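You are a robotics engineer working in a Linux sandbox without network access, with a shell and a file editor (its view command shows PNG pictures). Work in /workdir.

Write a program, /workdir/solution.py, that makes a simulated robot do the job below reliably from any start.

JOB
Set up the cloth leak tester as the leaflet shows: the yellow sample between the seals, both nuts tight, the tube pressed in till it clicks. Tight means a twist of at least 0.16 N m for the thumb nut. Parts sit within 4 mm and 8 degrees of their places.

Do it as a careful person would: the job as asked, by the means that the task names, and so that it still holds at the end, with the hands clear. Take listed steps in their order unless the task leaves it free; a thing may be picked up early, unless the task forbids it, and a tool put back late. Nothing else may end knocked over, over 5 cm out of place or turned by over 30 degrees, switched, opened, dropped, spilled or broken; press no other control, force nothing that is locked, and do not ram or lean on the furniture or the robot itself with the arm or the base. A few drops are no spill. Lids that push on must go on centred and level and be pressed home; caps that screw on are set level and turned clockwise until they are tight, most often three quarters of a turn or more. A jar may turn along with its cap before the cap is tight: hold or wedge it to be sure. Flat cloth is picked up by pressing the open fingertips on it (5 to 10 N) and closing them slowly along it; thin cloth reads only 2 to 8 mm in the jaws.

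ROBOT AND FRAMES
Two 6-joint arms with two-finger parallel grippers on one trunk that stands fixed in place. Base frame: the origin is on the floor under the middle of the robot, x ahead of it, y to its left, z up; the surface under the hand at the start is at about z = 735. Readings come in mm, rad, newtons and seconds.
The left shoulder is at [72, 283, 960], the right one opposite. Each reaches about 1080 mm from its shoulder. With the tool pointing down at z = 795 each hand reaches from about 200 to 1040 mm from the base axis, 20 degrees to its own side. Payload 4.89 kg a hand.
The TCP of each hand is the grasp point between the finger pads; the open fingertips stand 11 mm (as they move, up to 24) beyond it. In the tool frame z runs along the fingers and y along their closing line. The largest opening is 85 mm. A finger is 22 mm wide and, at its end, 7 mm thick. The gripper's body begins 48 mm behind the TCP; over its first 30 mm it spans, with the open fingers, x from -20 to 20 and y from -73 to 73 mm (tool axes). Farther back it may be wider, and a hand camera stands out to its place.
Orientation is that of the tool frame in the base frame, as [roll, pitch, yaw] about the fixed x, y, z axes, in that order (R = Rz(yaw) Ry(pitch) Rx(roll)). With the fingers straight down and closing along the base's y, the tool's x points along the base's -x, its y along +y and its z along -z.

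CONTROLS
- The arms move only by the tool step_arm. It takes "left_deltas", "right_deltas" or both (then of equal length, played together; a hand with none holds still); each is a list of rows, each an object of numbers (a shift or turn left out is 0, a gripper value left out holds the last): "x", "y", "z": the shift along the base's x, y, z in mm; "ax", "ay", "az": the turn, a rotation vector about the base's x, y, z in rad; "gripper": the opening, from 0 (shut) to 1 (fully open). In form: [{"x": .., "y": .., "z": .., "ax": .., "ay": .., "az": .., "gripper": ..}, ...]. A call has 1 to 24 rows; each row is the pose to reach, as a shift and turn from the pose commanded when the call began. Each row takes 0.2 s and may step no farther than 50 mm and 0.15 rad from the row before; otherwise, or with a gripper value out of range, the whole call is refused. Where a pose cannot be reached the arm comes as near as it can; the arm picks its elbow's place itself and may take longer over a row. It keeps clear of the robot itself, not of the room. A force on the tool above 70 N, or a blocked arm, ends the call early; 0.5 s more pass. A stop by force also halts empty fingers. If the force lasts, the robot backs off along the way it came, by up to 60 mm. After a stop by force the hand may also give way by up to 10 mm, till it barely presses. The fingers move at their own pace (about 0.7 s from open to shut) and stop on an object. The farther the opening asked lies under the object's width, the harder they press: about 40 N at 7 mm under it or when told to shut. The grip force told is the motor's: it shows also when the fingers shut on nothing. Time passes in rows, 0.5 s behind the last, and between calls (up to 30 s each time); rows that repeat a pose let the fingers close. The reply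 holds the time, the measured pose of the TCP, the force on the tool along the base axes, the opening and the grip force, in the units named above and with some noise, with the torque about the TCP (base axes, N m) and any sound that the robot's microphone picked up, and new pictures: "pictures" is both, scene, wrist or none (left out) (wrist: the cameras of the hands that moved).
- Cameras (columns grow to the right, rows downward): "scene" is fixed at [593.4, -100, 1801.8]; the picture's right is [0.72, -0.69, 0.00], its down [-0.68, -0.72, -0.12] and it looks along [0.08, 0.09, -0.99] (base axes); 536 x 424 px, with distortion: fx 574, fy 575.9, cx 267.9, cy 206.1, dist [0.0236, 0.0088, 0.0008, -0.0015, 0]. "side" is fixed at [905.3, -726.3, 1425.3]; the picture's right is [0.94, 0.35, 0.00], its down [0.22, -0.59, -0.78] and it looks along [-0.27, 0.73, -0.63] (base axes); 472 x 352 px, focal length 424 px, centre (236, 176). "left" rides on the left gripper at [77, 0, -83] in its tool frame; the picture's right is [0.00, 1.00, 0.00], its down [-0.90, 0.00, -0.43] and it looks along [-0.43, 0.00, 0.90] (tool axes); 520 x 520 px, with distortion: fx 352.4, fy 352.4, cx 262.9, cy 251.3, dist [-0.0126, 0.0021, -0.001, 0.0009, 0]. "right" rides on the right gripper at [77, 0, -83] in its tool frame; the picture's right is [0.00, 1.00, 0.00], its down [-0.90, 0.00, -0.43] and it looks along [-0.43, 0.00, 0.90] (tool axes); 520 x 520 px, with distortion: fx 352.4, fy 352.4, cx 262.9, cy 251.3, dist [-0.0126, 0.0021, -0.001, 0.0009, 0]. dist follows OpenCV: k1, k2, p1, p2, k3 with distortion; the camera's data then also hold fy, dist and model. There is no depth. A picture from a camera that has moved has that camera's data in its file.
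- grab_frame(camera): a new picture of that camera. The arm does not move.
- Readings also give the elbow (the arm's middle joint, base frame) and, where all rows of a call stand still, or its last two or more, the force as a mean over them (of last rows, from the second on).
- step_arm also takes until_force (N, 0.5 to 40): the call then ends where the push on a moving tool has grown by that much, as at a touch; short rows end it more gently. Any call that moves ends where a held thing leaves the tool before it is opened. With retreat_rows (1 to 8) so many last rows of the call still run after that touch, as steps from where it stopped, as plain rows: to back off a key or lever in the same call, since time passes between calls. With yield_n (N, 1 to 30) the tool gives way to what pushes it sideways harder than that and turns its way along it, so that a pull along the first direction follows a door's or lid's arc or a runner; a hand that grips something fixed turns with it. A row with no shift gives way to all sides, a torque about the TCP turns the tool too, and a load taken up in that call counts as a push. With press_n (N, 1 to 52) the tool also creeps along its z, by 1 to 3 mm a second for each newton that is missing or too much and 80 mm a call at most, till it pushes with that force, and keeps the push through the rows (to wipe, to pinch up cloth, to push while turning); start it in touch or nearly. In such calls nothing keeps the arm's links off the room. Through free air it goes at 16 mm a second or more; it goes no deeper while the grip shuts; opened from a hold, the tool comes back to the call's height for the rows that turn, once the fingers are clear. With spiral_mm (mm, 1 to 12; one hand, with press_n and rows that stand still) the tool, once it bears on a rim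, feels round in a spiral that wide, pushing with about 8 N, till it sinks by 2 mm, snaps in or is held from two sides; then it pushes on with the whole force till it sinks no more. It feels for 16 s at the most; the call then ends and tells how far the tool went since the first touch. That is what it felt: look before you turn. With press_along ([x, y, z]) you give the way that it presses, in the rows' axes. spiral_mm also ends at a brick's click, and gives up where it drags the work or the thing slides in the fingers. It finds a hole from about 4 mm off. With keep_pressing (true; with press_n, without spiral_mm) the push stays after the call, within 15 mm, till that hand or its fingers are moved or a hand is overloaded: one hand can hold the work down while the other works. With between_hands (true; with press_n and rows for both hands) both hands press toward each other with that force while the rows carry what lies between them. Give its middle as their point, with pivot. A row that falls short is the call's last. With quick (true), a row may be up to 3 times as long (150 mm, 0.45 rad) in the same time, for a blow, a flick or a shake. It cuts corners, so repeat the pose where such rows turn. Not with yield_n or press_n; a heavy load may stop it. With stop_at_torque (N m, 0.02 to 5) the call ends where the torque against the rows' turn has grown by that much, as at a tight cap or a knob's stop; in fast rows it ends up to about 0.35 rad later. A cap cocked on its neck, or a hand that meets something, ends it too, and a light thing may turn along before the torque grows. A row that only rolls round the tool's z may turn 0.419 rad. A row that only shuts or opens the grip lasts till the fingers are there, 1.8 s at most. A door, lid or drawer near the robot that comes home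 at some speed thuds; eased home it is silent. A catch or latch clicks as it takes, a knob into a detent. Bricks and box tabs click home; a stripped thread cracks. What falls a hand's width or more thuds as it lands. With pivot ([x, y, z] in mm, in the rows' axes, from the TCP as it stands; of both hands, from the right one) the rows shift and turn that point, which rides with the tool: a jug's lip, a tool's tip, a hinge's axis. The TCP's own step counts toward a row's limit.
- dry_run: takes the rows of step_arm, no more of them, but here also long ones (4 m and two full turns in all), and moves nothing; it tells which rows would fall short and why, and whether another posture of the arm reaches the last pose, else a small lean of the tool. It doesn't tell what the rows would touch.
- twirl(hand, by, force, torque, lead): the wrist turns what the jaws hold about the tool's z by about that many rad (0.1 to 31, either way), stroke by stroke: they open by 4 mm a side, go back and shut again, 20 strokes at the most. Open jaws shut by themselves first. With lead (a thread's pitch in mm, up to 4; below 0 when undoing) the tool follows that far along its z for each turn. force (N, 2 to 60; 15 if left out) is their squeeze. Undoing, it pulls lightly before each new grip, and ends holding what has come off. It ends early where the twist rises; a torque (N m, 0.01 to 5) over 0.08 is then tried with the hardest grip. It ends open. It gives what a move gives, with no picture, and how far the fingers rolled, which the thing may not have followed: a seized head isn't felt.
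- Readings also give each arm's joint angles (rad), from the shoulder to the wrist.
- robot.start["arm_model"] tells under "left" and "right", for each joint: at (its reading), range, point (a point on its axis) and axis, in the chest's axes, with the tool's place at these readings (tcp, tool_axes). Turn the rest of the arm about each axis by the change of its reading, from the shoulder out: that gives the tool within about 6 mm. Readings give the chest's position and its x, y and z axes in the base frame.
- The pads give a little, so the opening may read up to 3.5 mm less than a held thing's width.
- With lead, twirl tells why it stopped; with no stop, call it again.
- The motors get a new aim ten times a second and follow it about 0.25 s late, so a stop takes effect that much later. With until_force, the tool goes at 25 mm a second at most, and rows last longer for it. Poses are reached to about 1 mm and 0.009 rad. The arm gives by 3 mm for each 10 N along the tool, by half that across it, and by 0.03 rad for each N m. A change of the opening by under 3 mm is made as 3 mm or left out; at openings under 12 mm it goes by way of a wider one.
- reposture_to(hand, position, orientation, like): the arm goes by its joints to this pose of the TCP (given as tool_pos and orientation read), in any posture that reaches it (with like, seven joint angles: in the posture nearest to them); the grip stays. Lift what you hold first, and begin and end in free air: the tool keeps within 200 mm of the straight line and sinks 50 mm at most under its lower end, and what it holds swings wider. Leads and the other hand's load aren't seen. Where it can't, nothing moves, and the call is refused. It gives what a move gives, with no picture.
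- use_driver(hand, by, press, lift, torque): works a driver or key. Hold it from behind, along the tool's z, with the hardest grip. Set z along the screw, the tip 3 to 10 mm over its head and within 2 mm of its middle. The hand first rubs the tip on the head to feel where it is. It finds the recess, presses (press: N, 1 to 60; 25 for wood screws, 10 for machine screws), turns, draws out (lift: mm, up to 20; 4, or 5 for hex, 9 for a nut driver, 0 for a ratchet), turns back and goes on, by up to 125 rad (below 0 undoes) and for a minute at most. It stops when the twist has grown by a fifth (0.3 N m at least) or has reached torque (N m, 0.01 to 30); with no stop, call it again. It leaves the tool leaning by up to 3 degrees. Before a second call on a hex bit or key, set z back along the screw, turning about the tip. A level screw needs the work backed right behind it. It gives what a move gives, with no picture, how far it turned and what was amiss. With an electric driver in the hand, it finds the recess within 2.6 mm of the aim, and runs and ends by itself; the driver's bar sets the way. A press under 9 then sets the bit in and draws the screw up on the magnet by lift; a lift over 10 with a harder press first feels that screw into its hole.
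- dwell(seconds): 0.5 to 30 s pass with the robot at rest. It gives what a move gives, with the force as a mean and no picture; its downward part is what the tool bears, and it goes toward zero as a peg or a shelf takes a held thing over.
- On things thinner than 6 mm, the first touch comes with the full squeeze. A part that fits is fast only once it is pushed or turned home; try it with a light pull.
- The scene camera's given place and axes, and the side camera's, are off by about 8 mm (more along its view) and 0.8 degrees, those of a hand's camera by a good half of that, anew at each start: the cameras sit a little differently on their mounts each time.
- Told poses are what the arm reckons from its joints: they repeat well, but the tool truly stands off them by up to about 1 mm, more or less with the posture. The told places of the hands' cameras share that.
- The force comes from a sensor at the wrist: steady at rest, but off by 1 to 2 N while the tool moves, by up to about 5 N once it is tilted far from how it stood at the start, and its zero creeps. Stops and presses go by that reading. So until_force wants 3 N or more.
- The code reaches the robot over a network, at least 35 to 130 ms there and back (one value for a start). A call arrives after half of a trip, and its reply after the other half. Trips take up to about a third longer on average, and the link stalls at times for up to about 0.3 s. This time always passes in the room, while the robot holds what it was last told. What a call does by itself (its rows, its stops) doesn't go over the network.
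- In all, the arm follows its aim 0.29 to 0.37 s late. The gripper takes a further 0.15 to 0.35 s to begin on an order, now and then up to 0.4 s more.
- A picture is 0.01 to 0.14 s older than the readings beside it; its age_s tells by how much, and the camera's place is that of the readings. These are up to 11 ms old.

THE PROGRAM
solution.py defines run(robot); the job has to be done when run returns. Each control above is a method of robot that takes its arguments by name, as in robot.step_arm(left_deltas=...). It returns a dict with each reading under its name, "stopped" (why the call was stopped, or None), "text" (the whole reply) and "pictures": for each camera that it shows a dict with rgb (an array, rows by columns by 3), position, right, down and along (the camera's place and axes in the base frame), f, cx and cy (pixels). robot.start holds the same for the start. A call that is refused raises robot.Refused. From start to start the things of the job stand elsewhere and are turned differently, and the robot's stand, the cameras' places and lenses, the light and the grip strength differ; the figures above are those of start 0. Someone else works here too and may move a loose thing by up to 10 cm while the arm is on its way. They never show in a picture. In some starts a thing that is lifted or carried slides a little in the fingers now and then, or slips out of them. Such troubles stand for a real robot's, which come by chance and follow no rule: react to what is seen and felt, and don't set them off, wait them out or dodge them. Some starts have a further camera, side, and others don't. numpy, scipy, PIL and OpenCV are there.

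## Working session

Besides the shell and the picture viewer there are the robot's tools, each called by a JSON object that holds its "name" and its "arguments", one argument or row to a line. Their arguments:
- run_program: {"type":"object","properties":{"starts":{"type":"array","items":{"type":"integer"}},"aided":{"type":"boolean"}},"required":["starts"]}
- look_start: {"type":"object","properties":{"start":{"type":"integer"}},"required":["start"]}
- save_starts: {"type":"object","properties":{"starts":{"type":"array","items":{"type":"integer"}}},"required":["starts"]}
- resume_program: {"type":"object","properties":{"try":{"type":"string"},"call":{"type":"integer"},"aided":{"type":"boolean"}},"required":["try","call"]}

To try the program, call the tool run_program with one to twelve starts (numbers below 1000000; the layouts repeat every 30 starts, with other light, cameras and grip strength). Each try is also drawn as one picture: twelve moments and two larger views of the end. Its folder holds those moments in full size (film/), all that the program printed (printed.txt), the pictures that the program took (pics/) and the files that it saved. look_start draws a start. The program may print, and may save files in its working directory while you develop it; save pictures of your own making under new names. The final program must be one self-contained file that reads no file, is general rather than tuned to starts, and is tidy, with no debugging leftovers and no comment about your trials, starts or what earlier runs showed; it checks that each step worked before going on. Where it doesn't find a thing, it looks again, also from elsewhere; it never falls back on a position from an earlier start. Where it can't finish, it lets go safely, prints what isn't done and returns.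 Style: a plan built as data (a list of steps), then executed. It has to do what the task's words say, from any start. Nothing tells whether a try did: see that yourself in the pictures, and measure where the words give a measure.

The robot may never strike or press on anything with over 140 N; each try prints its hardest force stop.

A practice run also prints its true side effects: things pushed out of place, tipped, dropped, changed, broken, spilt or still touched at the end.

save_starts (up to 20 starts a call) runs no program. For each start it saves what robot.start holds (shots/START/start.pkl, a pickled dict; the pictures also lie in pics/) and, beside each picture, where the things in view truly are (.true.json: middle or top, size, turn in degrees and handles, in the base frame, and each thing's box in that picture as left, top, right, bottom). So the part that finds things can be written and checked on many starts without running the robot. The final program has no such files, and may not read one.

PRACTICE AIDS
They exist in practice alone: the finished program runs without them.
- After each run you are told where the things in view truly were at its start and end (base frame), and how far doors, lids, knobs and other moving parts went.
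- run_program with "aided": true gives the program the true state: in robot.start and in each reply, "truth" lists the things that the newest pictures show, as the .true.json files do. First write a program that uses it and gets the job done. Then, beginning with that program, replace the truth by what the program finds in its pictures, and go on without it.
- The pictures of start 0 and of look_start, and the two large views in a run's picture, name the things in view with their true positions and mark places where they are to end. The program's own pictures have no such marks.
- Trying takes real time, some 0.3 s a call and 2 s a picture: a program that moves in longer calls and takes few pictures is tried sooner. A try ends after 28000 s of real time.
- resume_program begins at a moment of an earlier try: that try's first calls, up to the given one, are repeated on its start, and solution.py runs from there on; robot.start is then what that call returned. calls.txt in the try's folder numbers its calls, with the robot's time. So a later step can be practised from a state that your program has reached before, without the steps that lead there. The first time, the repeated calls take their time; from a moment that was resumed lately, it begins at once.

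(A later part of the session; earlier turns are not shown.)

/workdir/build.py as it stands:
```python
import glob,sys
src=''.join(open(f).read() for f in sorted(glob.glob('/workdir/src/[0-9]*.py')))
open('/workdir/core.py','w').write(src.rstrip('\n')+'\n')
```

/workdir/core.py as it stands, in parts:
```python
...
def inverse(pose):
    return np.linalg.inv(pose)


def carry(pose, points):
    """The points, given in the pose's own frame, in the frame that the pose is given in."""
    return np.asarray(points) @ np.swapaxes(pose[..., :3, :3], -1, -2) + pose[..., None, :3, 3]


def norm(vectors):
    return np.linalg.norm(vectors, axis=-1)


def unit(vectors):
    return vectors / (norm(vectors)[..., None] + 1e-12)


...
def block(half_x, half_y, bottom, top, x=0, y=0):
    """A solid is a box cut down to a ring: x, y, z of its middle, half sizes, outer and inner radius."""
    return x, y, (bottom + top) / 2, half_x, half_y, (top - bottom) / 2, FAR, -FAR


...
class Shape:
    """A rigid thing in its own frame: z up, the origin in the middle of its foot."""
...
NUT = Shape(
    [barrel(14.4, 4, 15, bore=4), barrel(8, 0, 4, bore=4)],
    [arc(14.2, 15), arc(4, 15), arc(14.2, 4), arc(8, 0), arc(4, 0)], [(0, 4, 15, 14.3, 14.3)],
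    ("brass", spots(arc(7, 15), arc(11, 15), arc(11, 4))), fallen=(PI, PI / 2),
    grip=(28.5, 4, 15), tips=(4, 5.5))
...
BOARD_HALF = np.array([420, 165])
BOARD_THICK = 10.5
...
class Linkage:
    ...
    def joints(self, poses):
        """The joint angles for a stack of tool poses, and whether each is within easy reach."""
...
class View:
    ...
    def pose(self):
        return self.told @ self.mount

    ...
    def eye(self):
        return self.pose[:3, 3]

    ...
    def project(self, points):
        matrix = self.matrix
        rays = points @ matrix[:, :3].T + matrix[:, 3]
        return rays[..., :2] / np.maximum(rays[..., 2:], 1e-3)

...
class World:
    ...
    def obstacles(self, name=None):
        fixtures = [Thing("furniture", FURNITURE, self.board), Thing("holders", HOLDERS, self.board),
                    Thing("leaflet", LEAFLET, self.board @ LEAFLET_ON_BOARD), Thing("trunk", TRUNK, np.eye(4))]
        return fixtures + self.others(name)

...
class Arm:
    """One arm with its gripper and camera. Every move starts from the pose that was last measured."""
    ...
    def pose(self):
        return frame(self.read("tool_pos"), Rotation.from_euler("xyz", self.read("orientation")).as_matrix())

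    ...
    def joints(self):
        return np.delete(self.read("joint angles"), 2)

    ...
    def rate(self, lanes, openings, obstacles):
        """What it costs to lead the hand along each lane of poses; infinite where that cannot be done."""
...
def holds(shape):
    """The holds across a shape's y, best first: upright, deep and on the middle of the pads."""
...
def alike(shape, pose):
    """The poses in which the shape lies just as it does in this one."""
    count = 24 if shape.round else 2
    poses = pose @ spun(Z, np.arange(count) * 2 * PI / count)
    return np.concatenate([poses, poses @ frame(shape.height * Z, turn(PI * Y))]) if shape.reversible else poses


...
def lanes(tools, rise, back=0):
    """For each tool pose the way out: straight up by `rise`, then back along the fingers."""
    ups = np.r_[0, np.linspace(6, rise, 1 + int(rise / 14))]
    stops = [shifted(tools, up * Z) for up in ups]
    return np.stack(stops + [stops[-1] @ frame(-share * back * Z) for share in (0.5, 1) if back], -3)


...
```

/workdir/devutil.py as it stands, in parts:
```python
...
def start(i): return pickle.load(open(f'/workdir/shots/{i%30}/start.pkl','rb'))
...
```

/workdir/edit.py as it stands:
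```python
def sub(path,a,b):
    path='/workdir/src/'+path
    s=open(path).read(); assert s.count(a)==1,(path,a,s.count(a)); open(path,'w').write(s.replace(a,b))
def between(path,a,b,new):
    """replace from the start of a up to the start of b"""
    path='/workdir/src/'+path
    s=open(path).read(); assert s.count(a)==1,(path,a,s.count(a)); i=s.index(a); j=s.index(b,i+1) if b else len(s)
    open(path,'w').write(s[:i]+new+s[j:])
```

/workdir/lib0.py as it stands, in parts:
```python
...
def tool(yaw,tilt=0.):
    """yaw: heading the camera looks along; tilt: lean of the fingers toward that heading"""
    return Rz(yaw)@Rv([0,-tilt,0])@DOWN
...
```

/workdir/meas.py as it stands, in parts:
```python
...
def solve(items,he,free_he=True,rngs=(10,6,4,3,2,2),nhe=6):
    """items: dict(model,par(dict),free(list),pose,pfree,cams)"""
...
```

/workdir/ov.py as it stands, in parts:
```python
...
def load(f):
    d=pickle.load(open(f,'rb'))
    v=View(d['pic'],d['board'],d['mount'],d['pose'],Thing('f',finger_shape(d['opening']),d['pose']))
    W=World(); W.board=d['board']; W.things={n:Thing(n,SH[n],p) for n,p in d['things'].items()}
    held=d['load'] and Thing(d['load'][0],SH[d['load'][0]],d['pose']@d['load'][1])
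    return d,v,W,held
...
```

View /workdir/v/a.png

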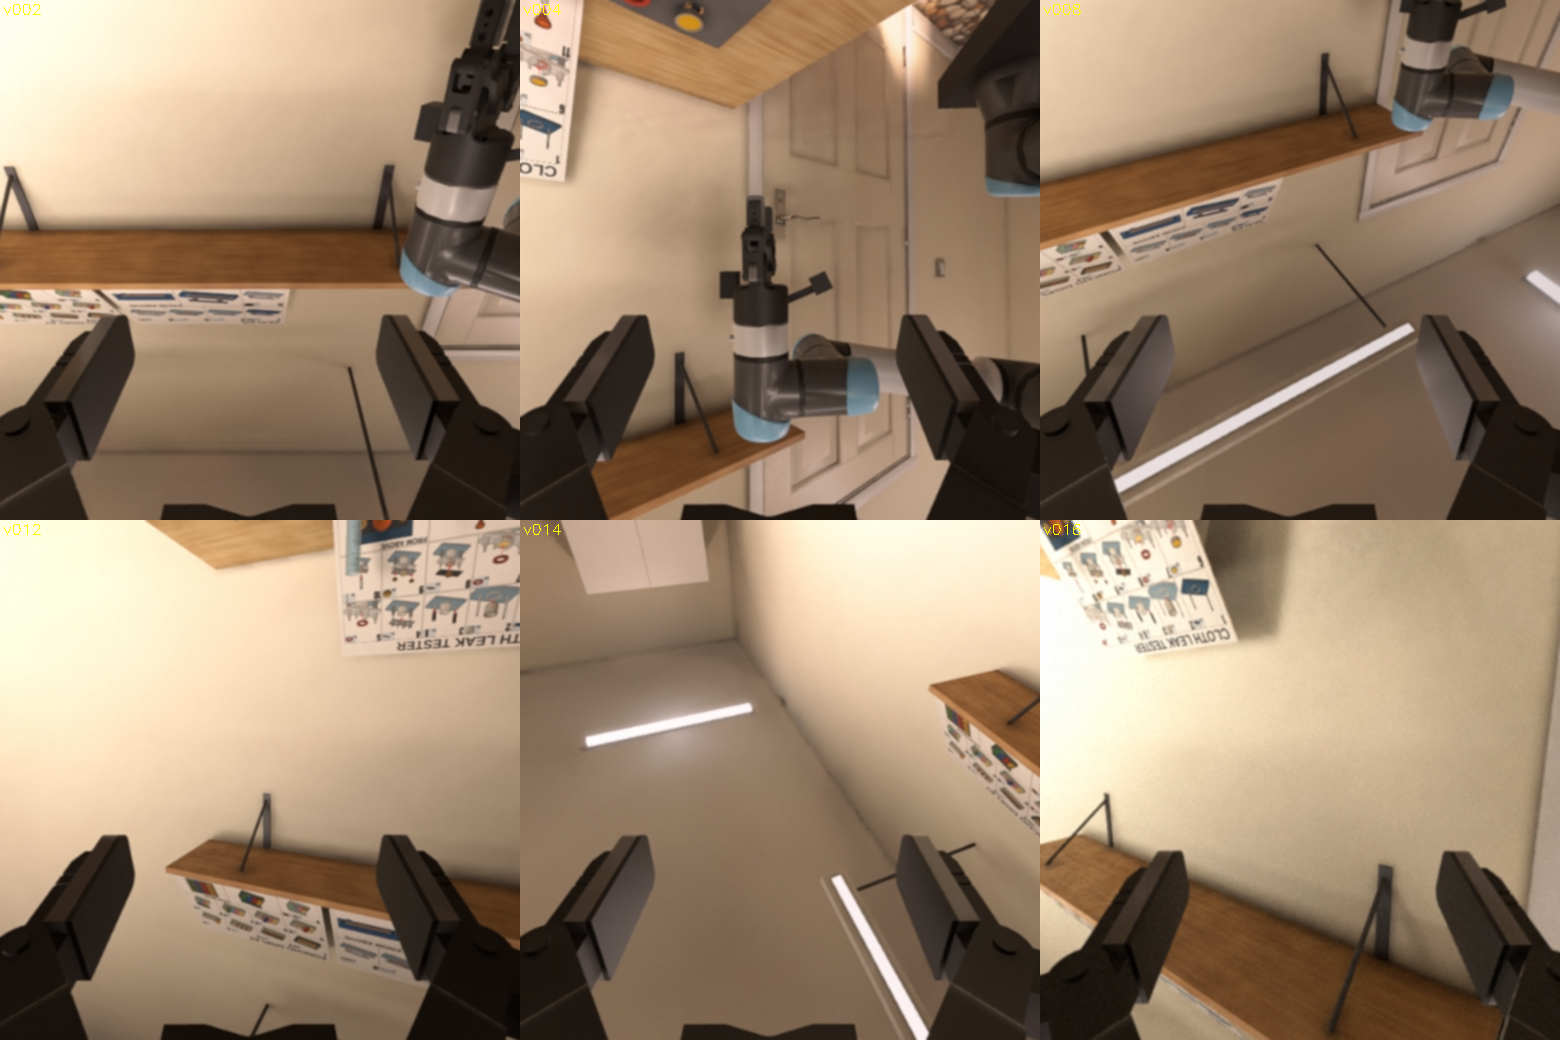

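```bash
cd /workdir && python3 - <<'EOF'
import ov
from core import *
np.set_printoptions(suppress=True,precision=0)
V={}
for n in (2,4,8,12,14,16): d,V[n],W,_=ov.load(f'runs/016_start33/v{n:03d}.pkl')
def ray(n,p):
    v=V[n]; T=inverse(W.board)@v.pose; return T[:3,3],unit(T[:3,:3]@inverse(v.lens)@np.r_[p,1])
def tri(*obs):
    A=0;b=0
    for n,p in obs:
        o,d=ray(n,p); M=np.eye(3)-np.outer(d,d); A=A+M; b=b+M@o
    x=np.linalg.solve(A,b); return x,[round(float(norm(V[n].project(carry(W.board,[x]))[0]-p))) for n,p in obs]
def onwall(n,p,v=405):
    o,d=ray(n,p); return o+d*(v-o[1])/d[1]
def atz(n,p,z):
    o,d=ray(n,p); return o+d*(z-o[2])/d[2]
print('left front',tri((4,(285,433)),(8,(381,132))))
print('bracket R',tri((2,(10,167)),(12,(267,274)),(16,(67,274))))
print('bracket L',tri((2,(388,166)),(4,(159,353)),(8,(285,54)),(16,(346,346))))
print('back corners',onwall(12,(212,321)),onwall(14,(481,150)),onwall(8,(338,104)))
z=onwall(12,(212,321))[2]
print('front',atz(12,(167,348),z),atz(14,(411,166),z),atz(2,(250,283),z),atz(8,(381,132),z))
print('strut tops',atz(12,(243,350),z),atz(8,(315,137),z),atz(16,(292,510),z))
print('lever',onwall(4,(260,218)),onwall(4,(300,218),350))
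EOF
grep "fell short\|out of reach" runs/016_start33/log.txt | cut -c100-500
```

```text
left front (array([-738.,  275.,  858.]), [1, 1])
bracket R (array([460., 418., 633.]), [2, 1, 2])
bracket L (array([-449.,  421.,  631.]), [1, 0, 3, 5])
back corners [651. 405. 803.] [655. 405. 798.] [-650.  405.  794.]
front [658. 184. 803.] [660. 179. 803.] [-120.  188.  803.] [-650.  198.  803.]
strut tops [461. 253. 803.] [-462.  264.  803.] [-454.  234.  803.]
lever [-760.  405.  273.] [-876.  350.  269.]
0.1  left hand out of reach, approached as far as the arm can: row 12 (row 12: the arm would meet the robot's body; short by 10.0 mm and 0.052 rad)
0.0  left hand out of reach, approached as far as the arm can: row 6 (row 6: the arm would meet the robot's body; short by 2.0 mm and 0.052 rad)
```

```bash
cd /workdir && cat > e4.py <<'EOF'
from edit import *
between('20_shapes.py','FURNITURE = Shape(','HOLDERS = ','''FURNITURE = Shape(
    [block(*BOARD_HALF, -BOARD_THICK, 0), block(600, 305, -60, -BOARD_THICK, y=100),    # board and table
     block(2000, 50, -700, 1500, y=455), block(110, 45, 200, 350, x=-820, y=375),       # wall and door lever
     block(680, 125, 785, 1500, y=295)]                                                 # wall shelf
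    + [block(20, 100, 610, 785, x=x, y=320) for x in (-455, 455)])                      # its brackets
''')
EOF
python3 e4.py; python3 build.py; cat > t14.py <<'EOF'
import glob,ov,t6,devutil as D
from core import *
np.set_printoptions(suppress=True,precision=2,linewidth=200)
d,v,W,_=ov.load(sorted(glob.glob('runs/015_start55/v*.pkl'))[-1])
r=t6.R(); r.start=D.start(55); A=Arm(r,'right',W); nut=W.things['nut 2']; hold=holds(NUT)[0]
ways=lanes(alike(NUT,nut.pose)@hold.tool,30)
j,ok=A.linkage.joints(ways.reshape(-1,4,4)); print(ok.reshape(24,-1).all(1)*1, j[:3], nut.pose[:3,3], hold.tool[:3,3])
print(A.linkage.upper,A.linkage.fore,A.linkage.wrist,A.linkage.tool,A.linkage.aside,A.linkage.origin)
print(A.rate(ways,(42.5,28),W.obstacles('nut 2')))
EOF
python3 t14.py; grep -E '=====|spiral|STOP|!!!|seated [a-z]|lowered|follow|heard|twirl|  --|found' runs/015_start55/log.txt | grep -v "fit\[" | cut -c1-180 | sed -n '/put seal 2/,$p' | head -50
```

```text
[1 1 1 1 1 1 1 1 1 1 1 1 1 1 1 1 1 1 1 1 0 0 1 1] [[0.39 1.18 0.37 1.55 1.57 2.22]
 [0.39 1.18 0.35 1.53 1.57 2.22]
 [0.39 1.19 0.31 1.5  1.57 2.22]] [829.37  40.14 862.43] [ 0.    0.   27.75]
425.0405409881916 391.94986316086016 99.96962384533417 242.0345999999999 134.03868 [  60.1 -420.   960. ]
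[0.43 0.42 0.41 0.41 0.41 0.41 0.41 0.41 0.41 0.41 0.41 0.41 0.41 0.41 0.42 0.43 0.43 0.44 0.45 0.54  inf  inf 0.52 0.44]
===== carry_out put seal 2
   follow seal 2 0.85 [675.18 315.44 756.12] tilt 0
  -- set_down
137 t390 w644 19r {'until_force': 6}  d [ -0.4  -0.1 -22.7] err [-0.1 -0.5  6.6] z 773.4 F [-1.1  0.5  1. ] w 27.9 10.1 STOP row 17: force stops so far: 1
   lowered to [  29.48 -139.59    1.59]
   follow seal 2 0.89 [710.22 -38.37 750.17] tilt 0
151 t423 w685 13r {'until_force': 6}  d [  0.    0.  -15.6] err [ 0.  -0.1 10.3] z 869.3 F [-0.2 -0.1  0.8] w 28.3 9.4 STOP row 9: force stops so far: 1
   lowered to [-0.62  0.16 97.92]
152 t424 w689 1r {'pictures': 'wrist'}  d [0. 0. 0.] err [0.  0.1 1.1] z 870.4 F [ 0.1 -0.1  2.3] w 25.2 0.4 STOP row 1: the held thing left the tool stops so far: 1
!!! the seal 2 slipped out of the fingers; trying again
  -- recover
===== carry_out put seal 2
  -- locate put seal 2
  -- look_closely put seal 2
   found (np.float64(0.82), array([790.25,  80.63, 842.33]), 'tilt 0')
   seated seal 2 0.74 [1.6 0.3]
===== carry_out put clamp plate
   follow clamp plate 0.85 [937.46 -95.8  765.97] tilt 0
175 t484 w764 13r {'until_force': 6}  d [  0.3   0.2 -15.2] err [-0.2 -0.1 15.2] z 874.2 F [ 0.1  0.  -1.7] w 56.1 36.9 STOP row 5: force stops so far: 1
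   lowered to [  0.21  -0.   109.15]
177 t489 w782 3r {'press_n': 9, 'spiral_mm': 2, 'press_along': [0, 0, -1]}  d [0. 0. 0.] err [-0.4  0.9 -8.4] z 865.9 F [ 0.8 -0.3 -0.7] w 56.1 37.3 STOP row 3: it sank and bears a
178 t491 w788 6r {'until_force': 6}  d [ 0.   0.  -7.2] err [ 0.1 -0.1  7.3] z 866.0 F [ 0.5 -0.3 -1.6] w 56.1 37.0 STOP row 4: force stops so far: 1
   lowered to [ -0.29   0.2  100.98]
   seated clamp plate 0.76 [0.2 0.5]
===== carry_out put nut 1
   follow nut 1 0.83 [ 793.13 -136.39  753.44] tilt 0
193 t525 w828 21r {'until_force': 6}  d [  0.    0.  -25.2] err [-0.3 -0.1 14.8] z 890.0 F [0.3 0.4 0.8] w 28.8 36.8 STOP row 12: force stops so far: 1
   lowered to [-58.14  -0.03 116.13]
   seated nut 1 0.76 [6.9 0.3]
===== carry_out tighten nut 1
   seated nut 1 0.72 [7.3 0.3]
200 t600 w958 twirl {'hand': 'right', 'by': 30.787608005179976, 'force': 15, 'torque': 0.27, 'lead': 1.25}  d [0. 0. 0.] err [-0.7  1.1 -1.7] z 888.6 F [ 0.2 -0.1  0.5] w 43.7 0.1 
   seated nut 1 0.60 [4.8 0.7]
203 t665 w1058 twirl {'hand': 'right', 'by': 30.510854422886926, 'force': 15, 'torque': 0.27, 'lead': 1.25}  d [0. 0. 0.] err [-0.7  0.7 -2.5] z 885.1 F [ 0.6 -0.2  0.5] w 42.4 0.0
   seated nut 1 0.56 [2.1 0.8]
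206 t715 w1139 twirl {'hand': 'right', 'by': 16.639625651854487, 'force': 15, 'torque': 0.27, 'lead': 1.25}  d [0. 0. 0.] err [-0.3  0.8 -0.2] z 884.0 F [-0.1 -0.6  0.1] w 43.3 0.1
   seated nut 1 0.64 [0.3 0.5]
   seated nut 1 0.74 [0.6 0.7]
===== carry_out put nut 2
   follow nut 2 0.78 [ 852.5  -184.51  753.32] tilt 0
221 t749 w1173 20r {'until_force': 6}  d [  0.   0. -24.] err [-0.6  0.4 14.4] z 891.6 F [ 0.  -0.2  1. ] w 28.3 42.8 STOP row 9: force stops so far: 1
   lowered to [ 57.66  -0.35 116.73]
   seated nut 2 0.64 [8.9 0.5]
===== carry_out tighten nut 2
!!! the hand cannot get over the nut 2; trying again
  -- recover
===== carry_out tighten nut 2
!!! the hand cannot get over the nut 2; trying again
  -- recover
===== carry_out tighten nut 2
```

```bash
cd /workdir && sed -n '/put clamp plate/,$p' runs/015_start48/log.txt > o1.txt; grep -n '!!!' o1.txt | cut -c1-100; head -24 o1.txt | cut -c1-190; grep -E "found|follow" o1.txt | cut -c1-100 | tr -d '\n' | sed 's/np.float64//g; s/array//g' | cut -c1-3500
```

```text
103:!!! the clamp plate slipped out of the fingers; trying again
399:!!! the clamp plate is not between the fingers; trying again
698:!!! the clamp plate slipped out of the fingers; trying again
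863:!!! the clamp plate slipped out of the fingers; trying again
942:!!! the clamp plate slipped out of the fingers; trying again
1016:!!! the clamp plate is nowhere to be seen; trying again
1080:!!! the clamp plate is nowhere to be seen; trying again
1144:!!! the clamp plate is nowhere to be seen; trying again
1210:!!! the clamp plate is not where it was; trying again
1428:!!! the clamp plate is not where it was; leaving it at that
1432:!!! Not done: put the clamp plate, put the nut 1, tighten the nut 1, put the nut 2, tighten the
===== carry_out put clamp plate
184 t517 w884 16r  g85 d [ 89.6 -90.9  32. ] err [ 0.2 -0.5  0.1] z 936.5 F [0.6 0.2 0. ] w 85.2 0.1  
185 t521 w887 15r  g85 d [ 48.8 -77.6 -73.5] err [-0.   0.5 -0. ] z 863.0 F [0.6 0.  1.1] w 85.2 0.1  
186 t522 w888 1r {'pictures': 'wrist'}  d [0. 0. 0.] err [ 0.  -0.1  0.1] z 863.1 F [ 0.5 -0.3  0.8] w 85.2 0.1  
   follow clamp plate 0.86 [ 973.11 -344.32  765.49] tilt 0
187 t529 w894 23r {'until_force': 8} g70 d [  7.8  -6.7 -91.1] err [ 0.4 -0.  -0.1] z 771.9 F [ 0.6 -0.1  0.2] w 70.4 0.1  
188 t530 w895 1r {'pictures': 'wrist'}  d [0. 0. 0.] err [0. 0. 0.] z 771.9 F [ 0.3 -0.3  0.1] w 70.4 0.0  
   fit[pick_up] clamp plate 0.72 tool d [-0.47 -0.22  0.18] deg [-0.1  0.1 -0.1]
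189 t531 w896 4r   d [-0.6  0.5 -0.2] err [-0.2  0.3 -0. ] z 771.7 F [-0.2  0.   0.2] w 70.4 0.0  
190 t533 w900 3r  g47 d [0. 0. 0.] err [ 0.1 -0.1  0.3] z 772.0 F [1.4 0.1 0.7] w 56.0 27.5  
191 t534 w903 4r   d [ 0.  0. 32.] err [-0.4  0.1 -0.9] z 803.1 F [-0.8 -0.4 -2.3] w 56.0 27.3  
192 t535 w905 1r {'pictures': 'wrist'}  d [0. 0. 0.] err [0.1 0.  0.2] z 803.3 F [-0.9 -0.5 -2.2] w 56.0 27.3  
   fit[sight_load] clamp plate 0.77 tool d [-0.33 -0.06  0.13] deg [-0.1  0.2  0. ]
193 t540 w912 22r   d [-208.    56.2   10.2] err [ 0.4 -0.1  0.1] z 813.6 F [ 0.4  0.  -2.1] w 56.0 27.4  
194 t544 w916 15r   d [ 59.6 120.1  90.9] err [-0.2 -0.  -0.2] z 904.3 F [ 0.3  0.  -2.1] w 56.0 27.3  
195 t545 w918 1r {'pictures': 'wrist'}  d [0. 0. 0.] err [-0.1 -0.2  0.1] z 904.4 F [ 0.2  0.  -2. ] w 56.0 27.5  
   fit[sight_load] clamp plate 0.77 tool d [ 0.01 -0.05 -0.05] deg [-0.1  0.1  0. ]
   fit[sight_host] base 0.00 tool d [0. 0. 0.] deg [0. 0. 0.]
   fit[sight_host] base 0.60 tool d [-0.03 -1.52  0.1 ] deg [ 0.1 -0.  -0.4]
196 t547 w920 4r   d [-6.7 -6.7 -0. ] err [-0.6  0.6  0.6] z 905.0 F [ 0.4 -1.3 -2.2] w 56.0 27.4  
197 t548 w921 1r {'pictures': 'wrist'}  d [0. 0. 0.] err [ 0.   0.1 -0.2] z 904.8 F [ 0.3 -1.1 -1.9] w 56.0 27.0  
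   fit[sight_load] clamp plate 0.78 tool d [-0.   -0.01 -0.02] deg [-0.  0.  0.]
   fit[sight_host] base 0.00 tool d [0. 0. 0.] deg [0. 0. 0.]
   fit[sight_host] base 0.31 tool d [-0.03 -0.9   0.06] deg [ 0.1 -0.  -0.7]
   follow clamp plate 0.86 [ 973.11 -344.32  765.49] tilt 0   follow clamp plate 0.83 [ 745.19 -285.37  756.58] tilt 0   follow clamp plate 0.83 [ 745.57 -285.37  756.44] tilt 0   found ((0.88), ([ 719.  , -273.85,  756.67]), 'tilt 1')   follow clamp plate 0.83 [ 719.13 -273.91  756.43] tilt 1   follow clamp plate 0.86 [ 747.27 -287.88  757.86] tilt 0   follow clamp plate 0.85 [ 747.39 -287.98  757.69] tilt 0   follow clamp plate 0.87 [ 748.71 -287.86  756.46] tilt 0   follow clamp plate 0.82 [ 748.69 -287.78  756.36] tilt 0   follow clamp plate 0.78 [ 697.32 -220.55  756.95] tilt 0   follow clamp plate 0.84 [ 696.78 -220.08  757.44] tilt 0   follow clamp plate 0.86 [ 747.09 -288.63  756.59] tilt 0   follow clamp plate 0.83 [ 746.54 -288.26  757.09] tilt 0   follow clamp plate 0.82 [ 746.58 -288.23  757.61] tilt 0   follow clamp plate 0.87 [ 748.13 -288.26  757.68] tilt 0   follow clamp plate 0.84 [ 747.9  -288.2   757.61] tilt 0   found ((0.88), ([ 725.04, -262.72,  756.79]), 'tilt 0')   follow clamp plate 0.85 [ 724.66 -262.39  757.54] tilt 0   follow clamp plate 0.84 [ 746.93 -287.85  757.51] tilt 0   follow clamp plate 0.85 [ 746.96 -287.74  757.63] tilt 0   found ((0.46), ([ 743.65, -267.21,  772.68]), 'tilt 1')   found ((0.5), ([ 743.62, -266.82,  773.07]), 'tilt 0')   follow clamp plate 0.51 [ 743.78 -266.84  773.59] tilt 1   found ((0.5), ([ 711.64, -279.79,  772.7 ]), 'tilt 2')   found ((0.31), ([ 710.67, -280.06,  768.92]), 'tilt 3')   found None   found ((0.49), ([ 711.48, -280.02,  771.93]), 'tilt 3')   found ((0.32), ([ 712.84, -278.63,  772.79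]), 'tilt 2')   found ((0.47), ([ 712.76, -278.92,  773.18]), 'tilt 2')   found ((0.32), ([ 710.92, -280.28,  769.34]), 'tilt 3')   found ((0.52), ([ 712.24, -279.46,  772.92]), 'tilt 1')   found ((0.33), ([ 711.75, -279.63,  770.25]), 'tilt 2')   found ((0.53), ([ 712.46, -279.17,  772.71]), 'tilt 1')   found ((0.31), ([ 713.09, -278.4 ,  772.6 ]), 'tilt 2')   found None   follow clamp plate 0.51 [ 712.37 -279.56  773.22] tilt 1
```

```bash
cd /workdir && sed -n '24,104p' o1.txt | grep -v "sight_host" | cut -c1-175 | head -64; echo ....; sed -n '/put clamp plate/,/put nut 1/p' runs/015_start33/log.txt | grep -v "'pictures'" | cut -c1-175 | sed -n '8,40p'
```

```text
198 t550 w924 7r   d [  0.6  -0.7 -15. ] err [ 0.1 -0.5 -0.4] z 889.4 F [ 0.6  0.2 -2. ] w 56.0 28.7  
199 t552 w927 13r {'until_force': 6}  d [  0.    0.  -15.6] err [ 0.3  0.  13.2] z 887.0 F [ 0.3  0.8 -2.2] w 56.0 28.1 STOP row 7: force 
   lowered to [  0.58  -0.02 123.16]
200 t553 w928 1r {'pictures': 'wrist'}  d [0. 0. 0.] err [0.1 0.  0.2] z 887.2 F [ 0.2  0.7 -2.5] w 56.0 28.2  
   fit[sight_load] clamp plate 0.78 tool d [-0.03  0.    0.02] deg [-0.   0.2 -0. ]
201 t570 w978 3r {'press_n': 9, 'spiral_mm': 2, 'press_along': [0, 0, -1]}  d [0. 0. 0.] err [ 0.  -2.5 -1.5] z 885.7 F [ 0.8 -0.2  5.1] w 56.0 27.4  the right tool went since
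202 t572 w982 23r {'until_force': 6}  d [  0.    0.  -27.6] err [-0.2  0.  27.5] z 885.6 F [ 1.  -0.2  0.4] w 56.0 28.1 STOP row 5: force 
   lowered to [  2.31  -1.75 121.74]
203 t573 w985 1r {'pictures': 'wrist'}  d [0. 0. 0.] err [-1.   0.3  0.1] z 885.7 F [ 0.1 -0.7 -0.1] w 56.0 27.7  
   fit[sight_load] clamp plate 0.72 tool d [ 0.1   0.02 -0.82] deg [ 0.   0.2 -0.1]
204 t590 w1034 3r {'press_n': 9, 'spiral_mm': 3, 'press_along': [0, 0, -1]}  d [0. 0. 0.] err [ 1.7  1.2 -1. ] z 884.7 F [-0.5  1.8  5.1] w 56.0 27.4  the right tool went sinc
205 t592 w1037 23r {'until_force': 6}  d [  0.    0.  -27.6] err [ 0.4 -0.1 27.6] z 884.7 F [-0.3 -0.1  1. ] w 56.0 27.2 STOP row 4: force 
   lowered to [  2.14  -0.04 121.68]
206 t592 w1039 1r {'pictures': 'wrist'}  d [0. 0. 0.] err [-0.7 -0.3  0. ] z 884.7 F [-0.1 -0.5  0.3] w 56.0 27.7  
   fit[sight_load] clamp plate 0.70 tool d [ 0.16  0.02 -0.84] deg [ 0.1  0.2 -0. ]
207 t610 w1084 3r {'press_n': 9, 'spiral_mm': 4, 'press_along': [0, 0, -1]}  d [0. 0. 0.] err [-0.2  0.9 -1.6] z 883.1 F [-1.1 -2.4  5.7] w 56.0 27.0  the right tool went sinc
208 t611 w1088 23r {'until_force': 6}  d [  0.    0.  -27.6] err [ 0.3  0.4 27.6] z 883.1 F [-0.2  0.1  0.5] w 56.0 27.3 STOP row 5: force 
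   lowered to [  1.05   0.2  120.93]
209 t612 w1090 1r {'pictures': 'wrist'}  d [0. 0. 0.] err [ 0.  -0.1  0.1] z 883.2 F [ 0.2  0.  -0.7] w 56.0 27.1  
   fit[sight_load] clamp plate 0.39 tool d [-0.16 -0.08 -0.03] deg [0.1 0.2 0. ]
   fit[sight_load] clamp plate 0.77 tool d [ 0.4  -0.05 -0.33] deg [-0.1 -0.3  0. ]
210 t614 w1093 6r   d [ 0.   0.  21.2] err [-0.4  0.4 -0.5] z 903.9 F [ 0.9 -0.2 -1.9] w 56.0 27.1  
211 t616 w1094 4r   d [-0.4  0.3 -3.2] err [ 0.5 -0.4 -0. ] z 900.7 F [ 0.   0.  -2.5] w 56.0 27.4  
212 t617 w1095 1r {'pictures': 'wrist'}  d [0. 0. 0.] err [0.  0.  0.2] z 900.9 F [ 0.2  0.  -2.2] w 56.0 26.9  
   fit[sight_load] clamp plate 0.75 tool d [-0.01 -0.01  0.02] deg [-0.1  0.  -0. ]
213 t619 w1097 4r   d [-7.8 -6.9 -0.2] err [-0.1  0.6 -0.4] z 900.3 F [ 0.3 -0.5 -2.1] w 56.0 27.6  
214 t620 w1098 1r {'pictures': 'wrist'}  d [0. 0. 0.] err [0.  0.1 0. ] z 900.3 F [ 0.2 -0.4 -2.1] w 56.0 27.5  
   fit[sight_load] clamp plate 0.76 tool d [-0.01 -0.02 -0.01] deg [-0.  0. -0.]
215 t622 w1100 7r   d [  0.1  -0.8 -14.1] err [ 0.1 -0.4  0.3] z 886.5 F [ 0.2 -0.3 -1.7] w 56.0 27.6  
216 t624 w1103 14r {'until_force': 6}  d [  0.    0.  -16.8] err [-0.1  0.3 13.1] z 882.8 F [ 0.7  0.  -2.2] w 56.0 27.2 STOP row 7: force 
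   lowered to [  0.19  -0.08 122.65]
217 t625 w1105 1r {'pictures': 'wrist'}  d [0. 0. 0.] err [0.3 0.  0.3] z 883.1 F [ 0.2 -0.6 -2.3] w 56.0 27.1  
   fit[sight_load] clamp plate 0.77 tool d [ 0.01  0.02 -0.01] deg [-0.  0.  0.]
218 t642 w1150 3r {'press_n': 9, 'spiral_mm': 2, 'press_along': [0, 0, -1]}  d [0. 0. 0.] err [-1.1 -2.7 -1.8] z 881.3 F [ 1.2 -0.7  6.3] w 56.0 26.9  the right tool went sinc
219 t644 w1153 23r {'until_force': 6}  d [  0.    0.  -27.6] err [ 0.  -0.1 27.6] z 881.3 F [ 1.9 -0.2  0.4] w 56.0 27.2 STOP row 5: force 
   lowered to [  1.62  -2.61 121.17]
220 t645 w1156 1r {'pictures': 'wrist'}  d [0. 0. 0.] err [-1.1  0.5  0.3] z 881.6 F [ 1.  -0.2  0.9] w 56.0 27.4  
   fit[sight_load] clamp plate 0.46 tool d [-0.04  0.02 -0.44] deg [-0.   0.4  0. ]
   fit[sight_load] clamp plate 0.76 tool d [ 0.23  0.02 -0.  ] deg [ 0.1 -0.   0. ]
221 t662 w1204 3r {'press_n': 9, 'spiral_mm': 3, 'press_along': [0, 0, -1]}  d [0. 0. 0.] err [ 1.6  1.5 -2.1] z 879.5 F [-0.9  0.7  6.1] w 56.0 27.2  the right tool went sinc
222 t664 w1208 23r {'until_force': 6}  d [  0.    0.  -27.6] err [ 0.9  0.  27.5] z 879.4 F [-0.3 -0.5  1.1] w 56.0 27.1 STOP row 5: force 
   lowered to [  1.09  -0.24 120.87]
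223 t665 w1211 1r {'pictures': 'wrist'}  d [0. 0. 0.] err [-0.8 -0.6  0.2] z 879.6 F [-0.4 -1.3  1.9] w 56.0 26.9  
   fit[sight_load] clamp plate 0.38 tool d [-0.03  0.04 -0.18] deg [-0.  -0.1 -0.1]
   fit[sight_load] clamp plate 0.72 tool d [-0.    0.01  0.03] deg [ 0.2  0.1 -0. ]
224 t682 w1265 3r {'press_n': 9, 'spiral_mm': 4, 'press_along': [0, 0, -1]}  d [0. 0. 0.] err [-0.5  0.6 -1.9] z 877.7 F [ 0.3 -1.8  5.6] w 55.6 26.5  the right tool went sinc
225 t683 w1269 22r {'until_force': 6}  d [  0.    0.  -26.4] err [ 0.5  0.5 26.4] z 877.7 F [-0.1  0.4  0.6] w 55.6 27.0 STOP row 4: force 
   lowered to [ -0.04  -0.44 120.72]
226 t684 w1272 1r {'pictures': 'wrist'}  d [0. 0. 0.] err [-0.8 -0.5 -0.1] z 877.6 F [ 1.2 -0.4 -0.1] w 55.6 26.6  
   fit[sight_load] clamp plate 0.37 tool d [ 0.12 -0.05  0.06] deg [0.  0.1 0.1]
   fit[sight_load] clamp plate 0.76 tool d [-0.25  0.05  0.39] deg [ 0.1 -0.1  0.1]
227 t686 w1276 6r   d [ 0.   0.  23.1] err [-0.2  0.9 -0.2] z 900.5 F [-0.2 -1.1 -2.6] w 55.6 26.3  
  -- set_down
228 t690 w1279 15r   d [ -61.6 -105.3  -93.9] err [ 0.4 -0.2 -0.1] z 806.5 F [ 0.3 -1.  -1.9] w 55.6 27.0  
229 t695 w1284 20r {'until_force': 6}  d [  0.   0. -24.] err [ 0.   0.1 -0.2] z 782.3 F [-0.2 -0.5 -2.6] w 55.6 27.2  
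230 t699 w1289 19r {'until_force': 6}  d [  0.   -0.1 -22.6] err [-0.5  0.3  6.7] z 766.4 F [ 0.1 -1.1 -1.8] w 55.6 26.3 STOP row 17: force 
   lowered to [  27.03 -119.5    11.24]
231 t701 w1292 3r  g70 d [0. 0. 0.] err [0. 0. 0.] z 766.4 F [-0.2 -1.1  0.5] w 70.4 0.0  
232 t703 w1293 7r   d [ 0.  0. 40.] err [ 0.2 -0.2 -0.4] z 806.0 F [-0.5 -0.8 -0.8] w 70.4 0.0  
233 t705 w1294 5r  g85 d [  6.4 -11.4  58.3] err [-0.3 -0.4 -0.3] z 864.0 F [-0.5 -0.4 -0.5] w 85.2 0.1  
234 t706 w1296 1r {'pictures': 'wrist'}  d [0. 0. 0.] err [0.  0.2 0.2] z 864.2 F [-0.4 -0.5 -0.5] w 85.2 0.0  
   follow clamp plate 0.83 [ 745.19 -285.37  756.58] tilt 0
235 t708 w1299 5r  g85 d [-6.7 12.  -3.7] err [ 0.5 -0.2  0. ] z 860.5 F [ 0.1 -0.5 -0.2] w 85.2 0.1  
236 t709 w1300 1r {'pictures': 'wrist'}  d [0. 0. 0.] err [ 0.  -0.1  0. ] z 860.5 F [-0.2 -0.5 -0.3] w 85.2 0.1  
....
178 t482 w836 4r   d [ 0.  0. 32.] err [ 0.  -0.3  0. ] z 806.1 F [-0.4 -0.6 -2.9] w 56.2 33.7  hardest press of base, trunk or arm so far: 37 N | stops so far: 1
   fit[sight_load] clamp plate 0.77 tool d [ 0.13  0.05 -0.07] deg [-0.1  0.1  0. ]
180 t489 w845 22r   d [-208.8   57.4    9.9] err [ 0.3 -0.1  0.3] z 816.4 F [-0.2 -1.  -2.2] w 56.2 33.9  hardest press of base, trunk or arm so far: 37 N | stops so far: 1
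181 t493 w850 15r   d [ 59.7 120.1  90.7] err [-0.7  0.4 -0.2] z 906.9 F [ 0.1 -1.2 -2.1] w 56.2 33.9  hardest press of base, trunk or arm so far: 37 N | stops so far: 1
   fit[sight_load] clamp plate 0.67 tool d [ 0.01  0.02 -0.05] deg [-0.1  0.   0. ]
   fit[sight_host] base 0.54 tool d [-0.15  0.1  -0.02] deg [0. 0. 0.]
   fit[sight_host] base 0.64 tool d [-0.02 -0.   -0.06] deg [0.  0.  0.1]
183 t495 w853 4r   d [ 6.6 -6.1  0.3] err [ 0.2 -0.1 -0.4] z 906.7 F [-0.9 -0.7 -2. ] w 56.2 33.4  hardest press of base, trunk or arm so far: 37 N | stops so far: 1
   fit[sight_load] clamp plate 0.68 tool d [-0.    0.03 -0.  ] deg [-0.1  0.   0. ]
   fit[sight_host] base 0.45 tool d [0.02 0.32 0.03] deg [-0. -0. -0.]
   fit[sight_host] base 0.66 tool d [ 0.2   0.43 -0.04] deg [-0.1 -0.  -0.1]
185 t498 w857 4r   d [-4.5  4.9  0.4] err [ 0.4 -0.1  0.5] z 907.6 F [-0.4 -1.  -2.5] w 56.2 33.8  hardest press of base, trunk or arm so far: 37 N | stops so far: 1
   fit[sight_load] clamp plate 0.65 tool d [ 0.02  0.03 -0.03] deg [-0.  0.  0.]
   fit[sight_load] clamp plate 0.65 tool d [ 0.02  0.02 -0.03] deg [-0.  0.  0.]
   fit[sight_host] base 0.54 tool d [-0.04 -0.   -0.05] deg [0. 0. 0.]
   fit[sight_host] base 0.59 tool d [ 0.33  0.01 -0.17] deg [-0.  -0.  -0.1]
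187 t502 w862 7r   d [ -0.4   0.2 -15. ] err [-0.5  0.5 -0.1] z 892.5 F [-0.3 -1.1 -1.9] w 56.2 33.8  hardest press of base, trunk or arm so far: 37 N | stops so far: 1
188 t505 w870 14r {'until_force': 6}  d [  0.    0.  -16.8] err [-0.5 -0.3 -0.5] z 875.2 F [-0.2 -0.2 -2.2] w 56.2 33.9  hardest press of base, trunk or arm so far: 37 N | sto
189 t507 w874 13r {'until_force': 6}  d [  0.5   0.3 -15.1] err [ 0.4  0.5 14.9] z 875.0 F [-0.9 -0.8 -2.1] w 56.2 34.1 STOP row 5: force hardest press of base, trunk or arm s
   lowered to [ -0.88   0.56 108.38]
   fit[sight_load] clamp plate 0.74 tool d [-0.05  0.02  0.02] deg [-0.   0.   0.1]
191 t513 w895 3r {'press_n': 9, 'spiral_mm': 2, 'press_along': [0, 0, -1]}  d [0. 0. 0.] err [-1.1  0.4 -8.6] z 866.6 F [-0.8 -0.8  0.3] w 56.2 33.2 STOP row 3: it sank and be
192 t515 w902 5r {'until_force': 6}  d [ 0.  0. -6.] err [-0.1  0.   6.1] z 866.7 F [-0.6 -0.5 -1.7] w 56.2 33.8 STOP row 5: force hardest press of base, trunk or arm so far: 
   lowered to [ -1.9    0.07 100.09]
193 t516 w905 3r  g70 d [0. 0. 0.] err [ 0.  -0.1  0. ] z 866.7 F [-0.4 -0.8 -0.2] w 71.0 0.1  hardest press of base, trunk or arm so far: 37 N | stops so far: 1
194 t519 w907 7r   d [ 0.  0. 40.] err [-0.4 -0.1  0.1] z 906.8 F [-0.4 -1.1 -0.3] w 71.0 0.1  hardest press of base, trunk or arm so far: 37 N | stops so far: 1
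   fit[sight_host] base 0.58 tool d [-0.04 -0.18  0.13] deg [-0.  0. -0.]
   fit[sight_host] base 0.49 tool d [ 0.01 -0.02  0.17] deg [-0.1 -0.  -0.3]
   fit[sight_seated] clamp plate 0.55 tool d [-0.01  0.17  0.91] deg [0.1 0.1 0.1]
   seated clamp plate 0.55 [-1.8  0.4]
196 t524 w911 16r  g85 d [ 4.3 -4.5 60.8] err [ 0.5  0.1 -0.3] z 967.2 F [ 0.3 -0.2 -1.3] w 85.0 0.0  hardest press of base, trunk or arm so far: 37 N | stops so far: 1
198 t529 w916 19r  g85 d [-7.9  4.7 -0.2] err [ 0.3 -0.1 -0. ] z 967.1 F [ 0.6 -0.4 -0.6] w 85.0 0.0  hardest press of base, trunk or arm so far: 37 N | stops so far: 1
200 t534 w919 17r  g85 d [ 3.9 -2.3 -1.6] err [-0.   0.5  0.2] z 965.6 F [ 0.1 -0.1 -0.6] w 85.0 0.1  hardest press of base, trunk or arm so far: 37 N | stops so far: 1
```

```bash
cd /workdir && python3 ov.py 1.2 3 runs/015_start48/v195.pkl runs/015_start48/v197.pkl runs/015_start48/v209.pkl runs/015_start33/v182.pkl runs/015_start33/v184.pkl runs/015_start33/v195.pkl
```

```text
(no output)
```

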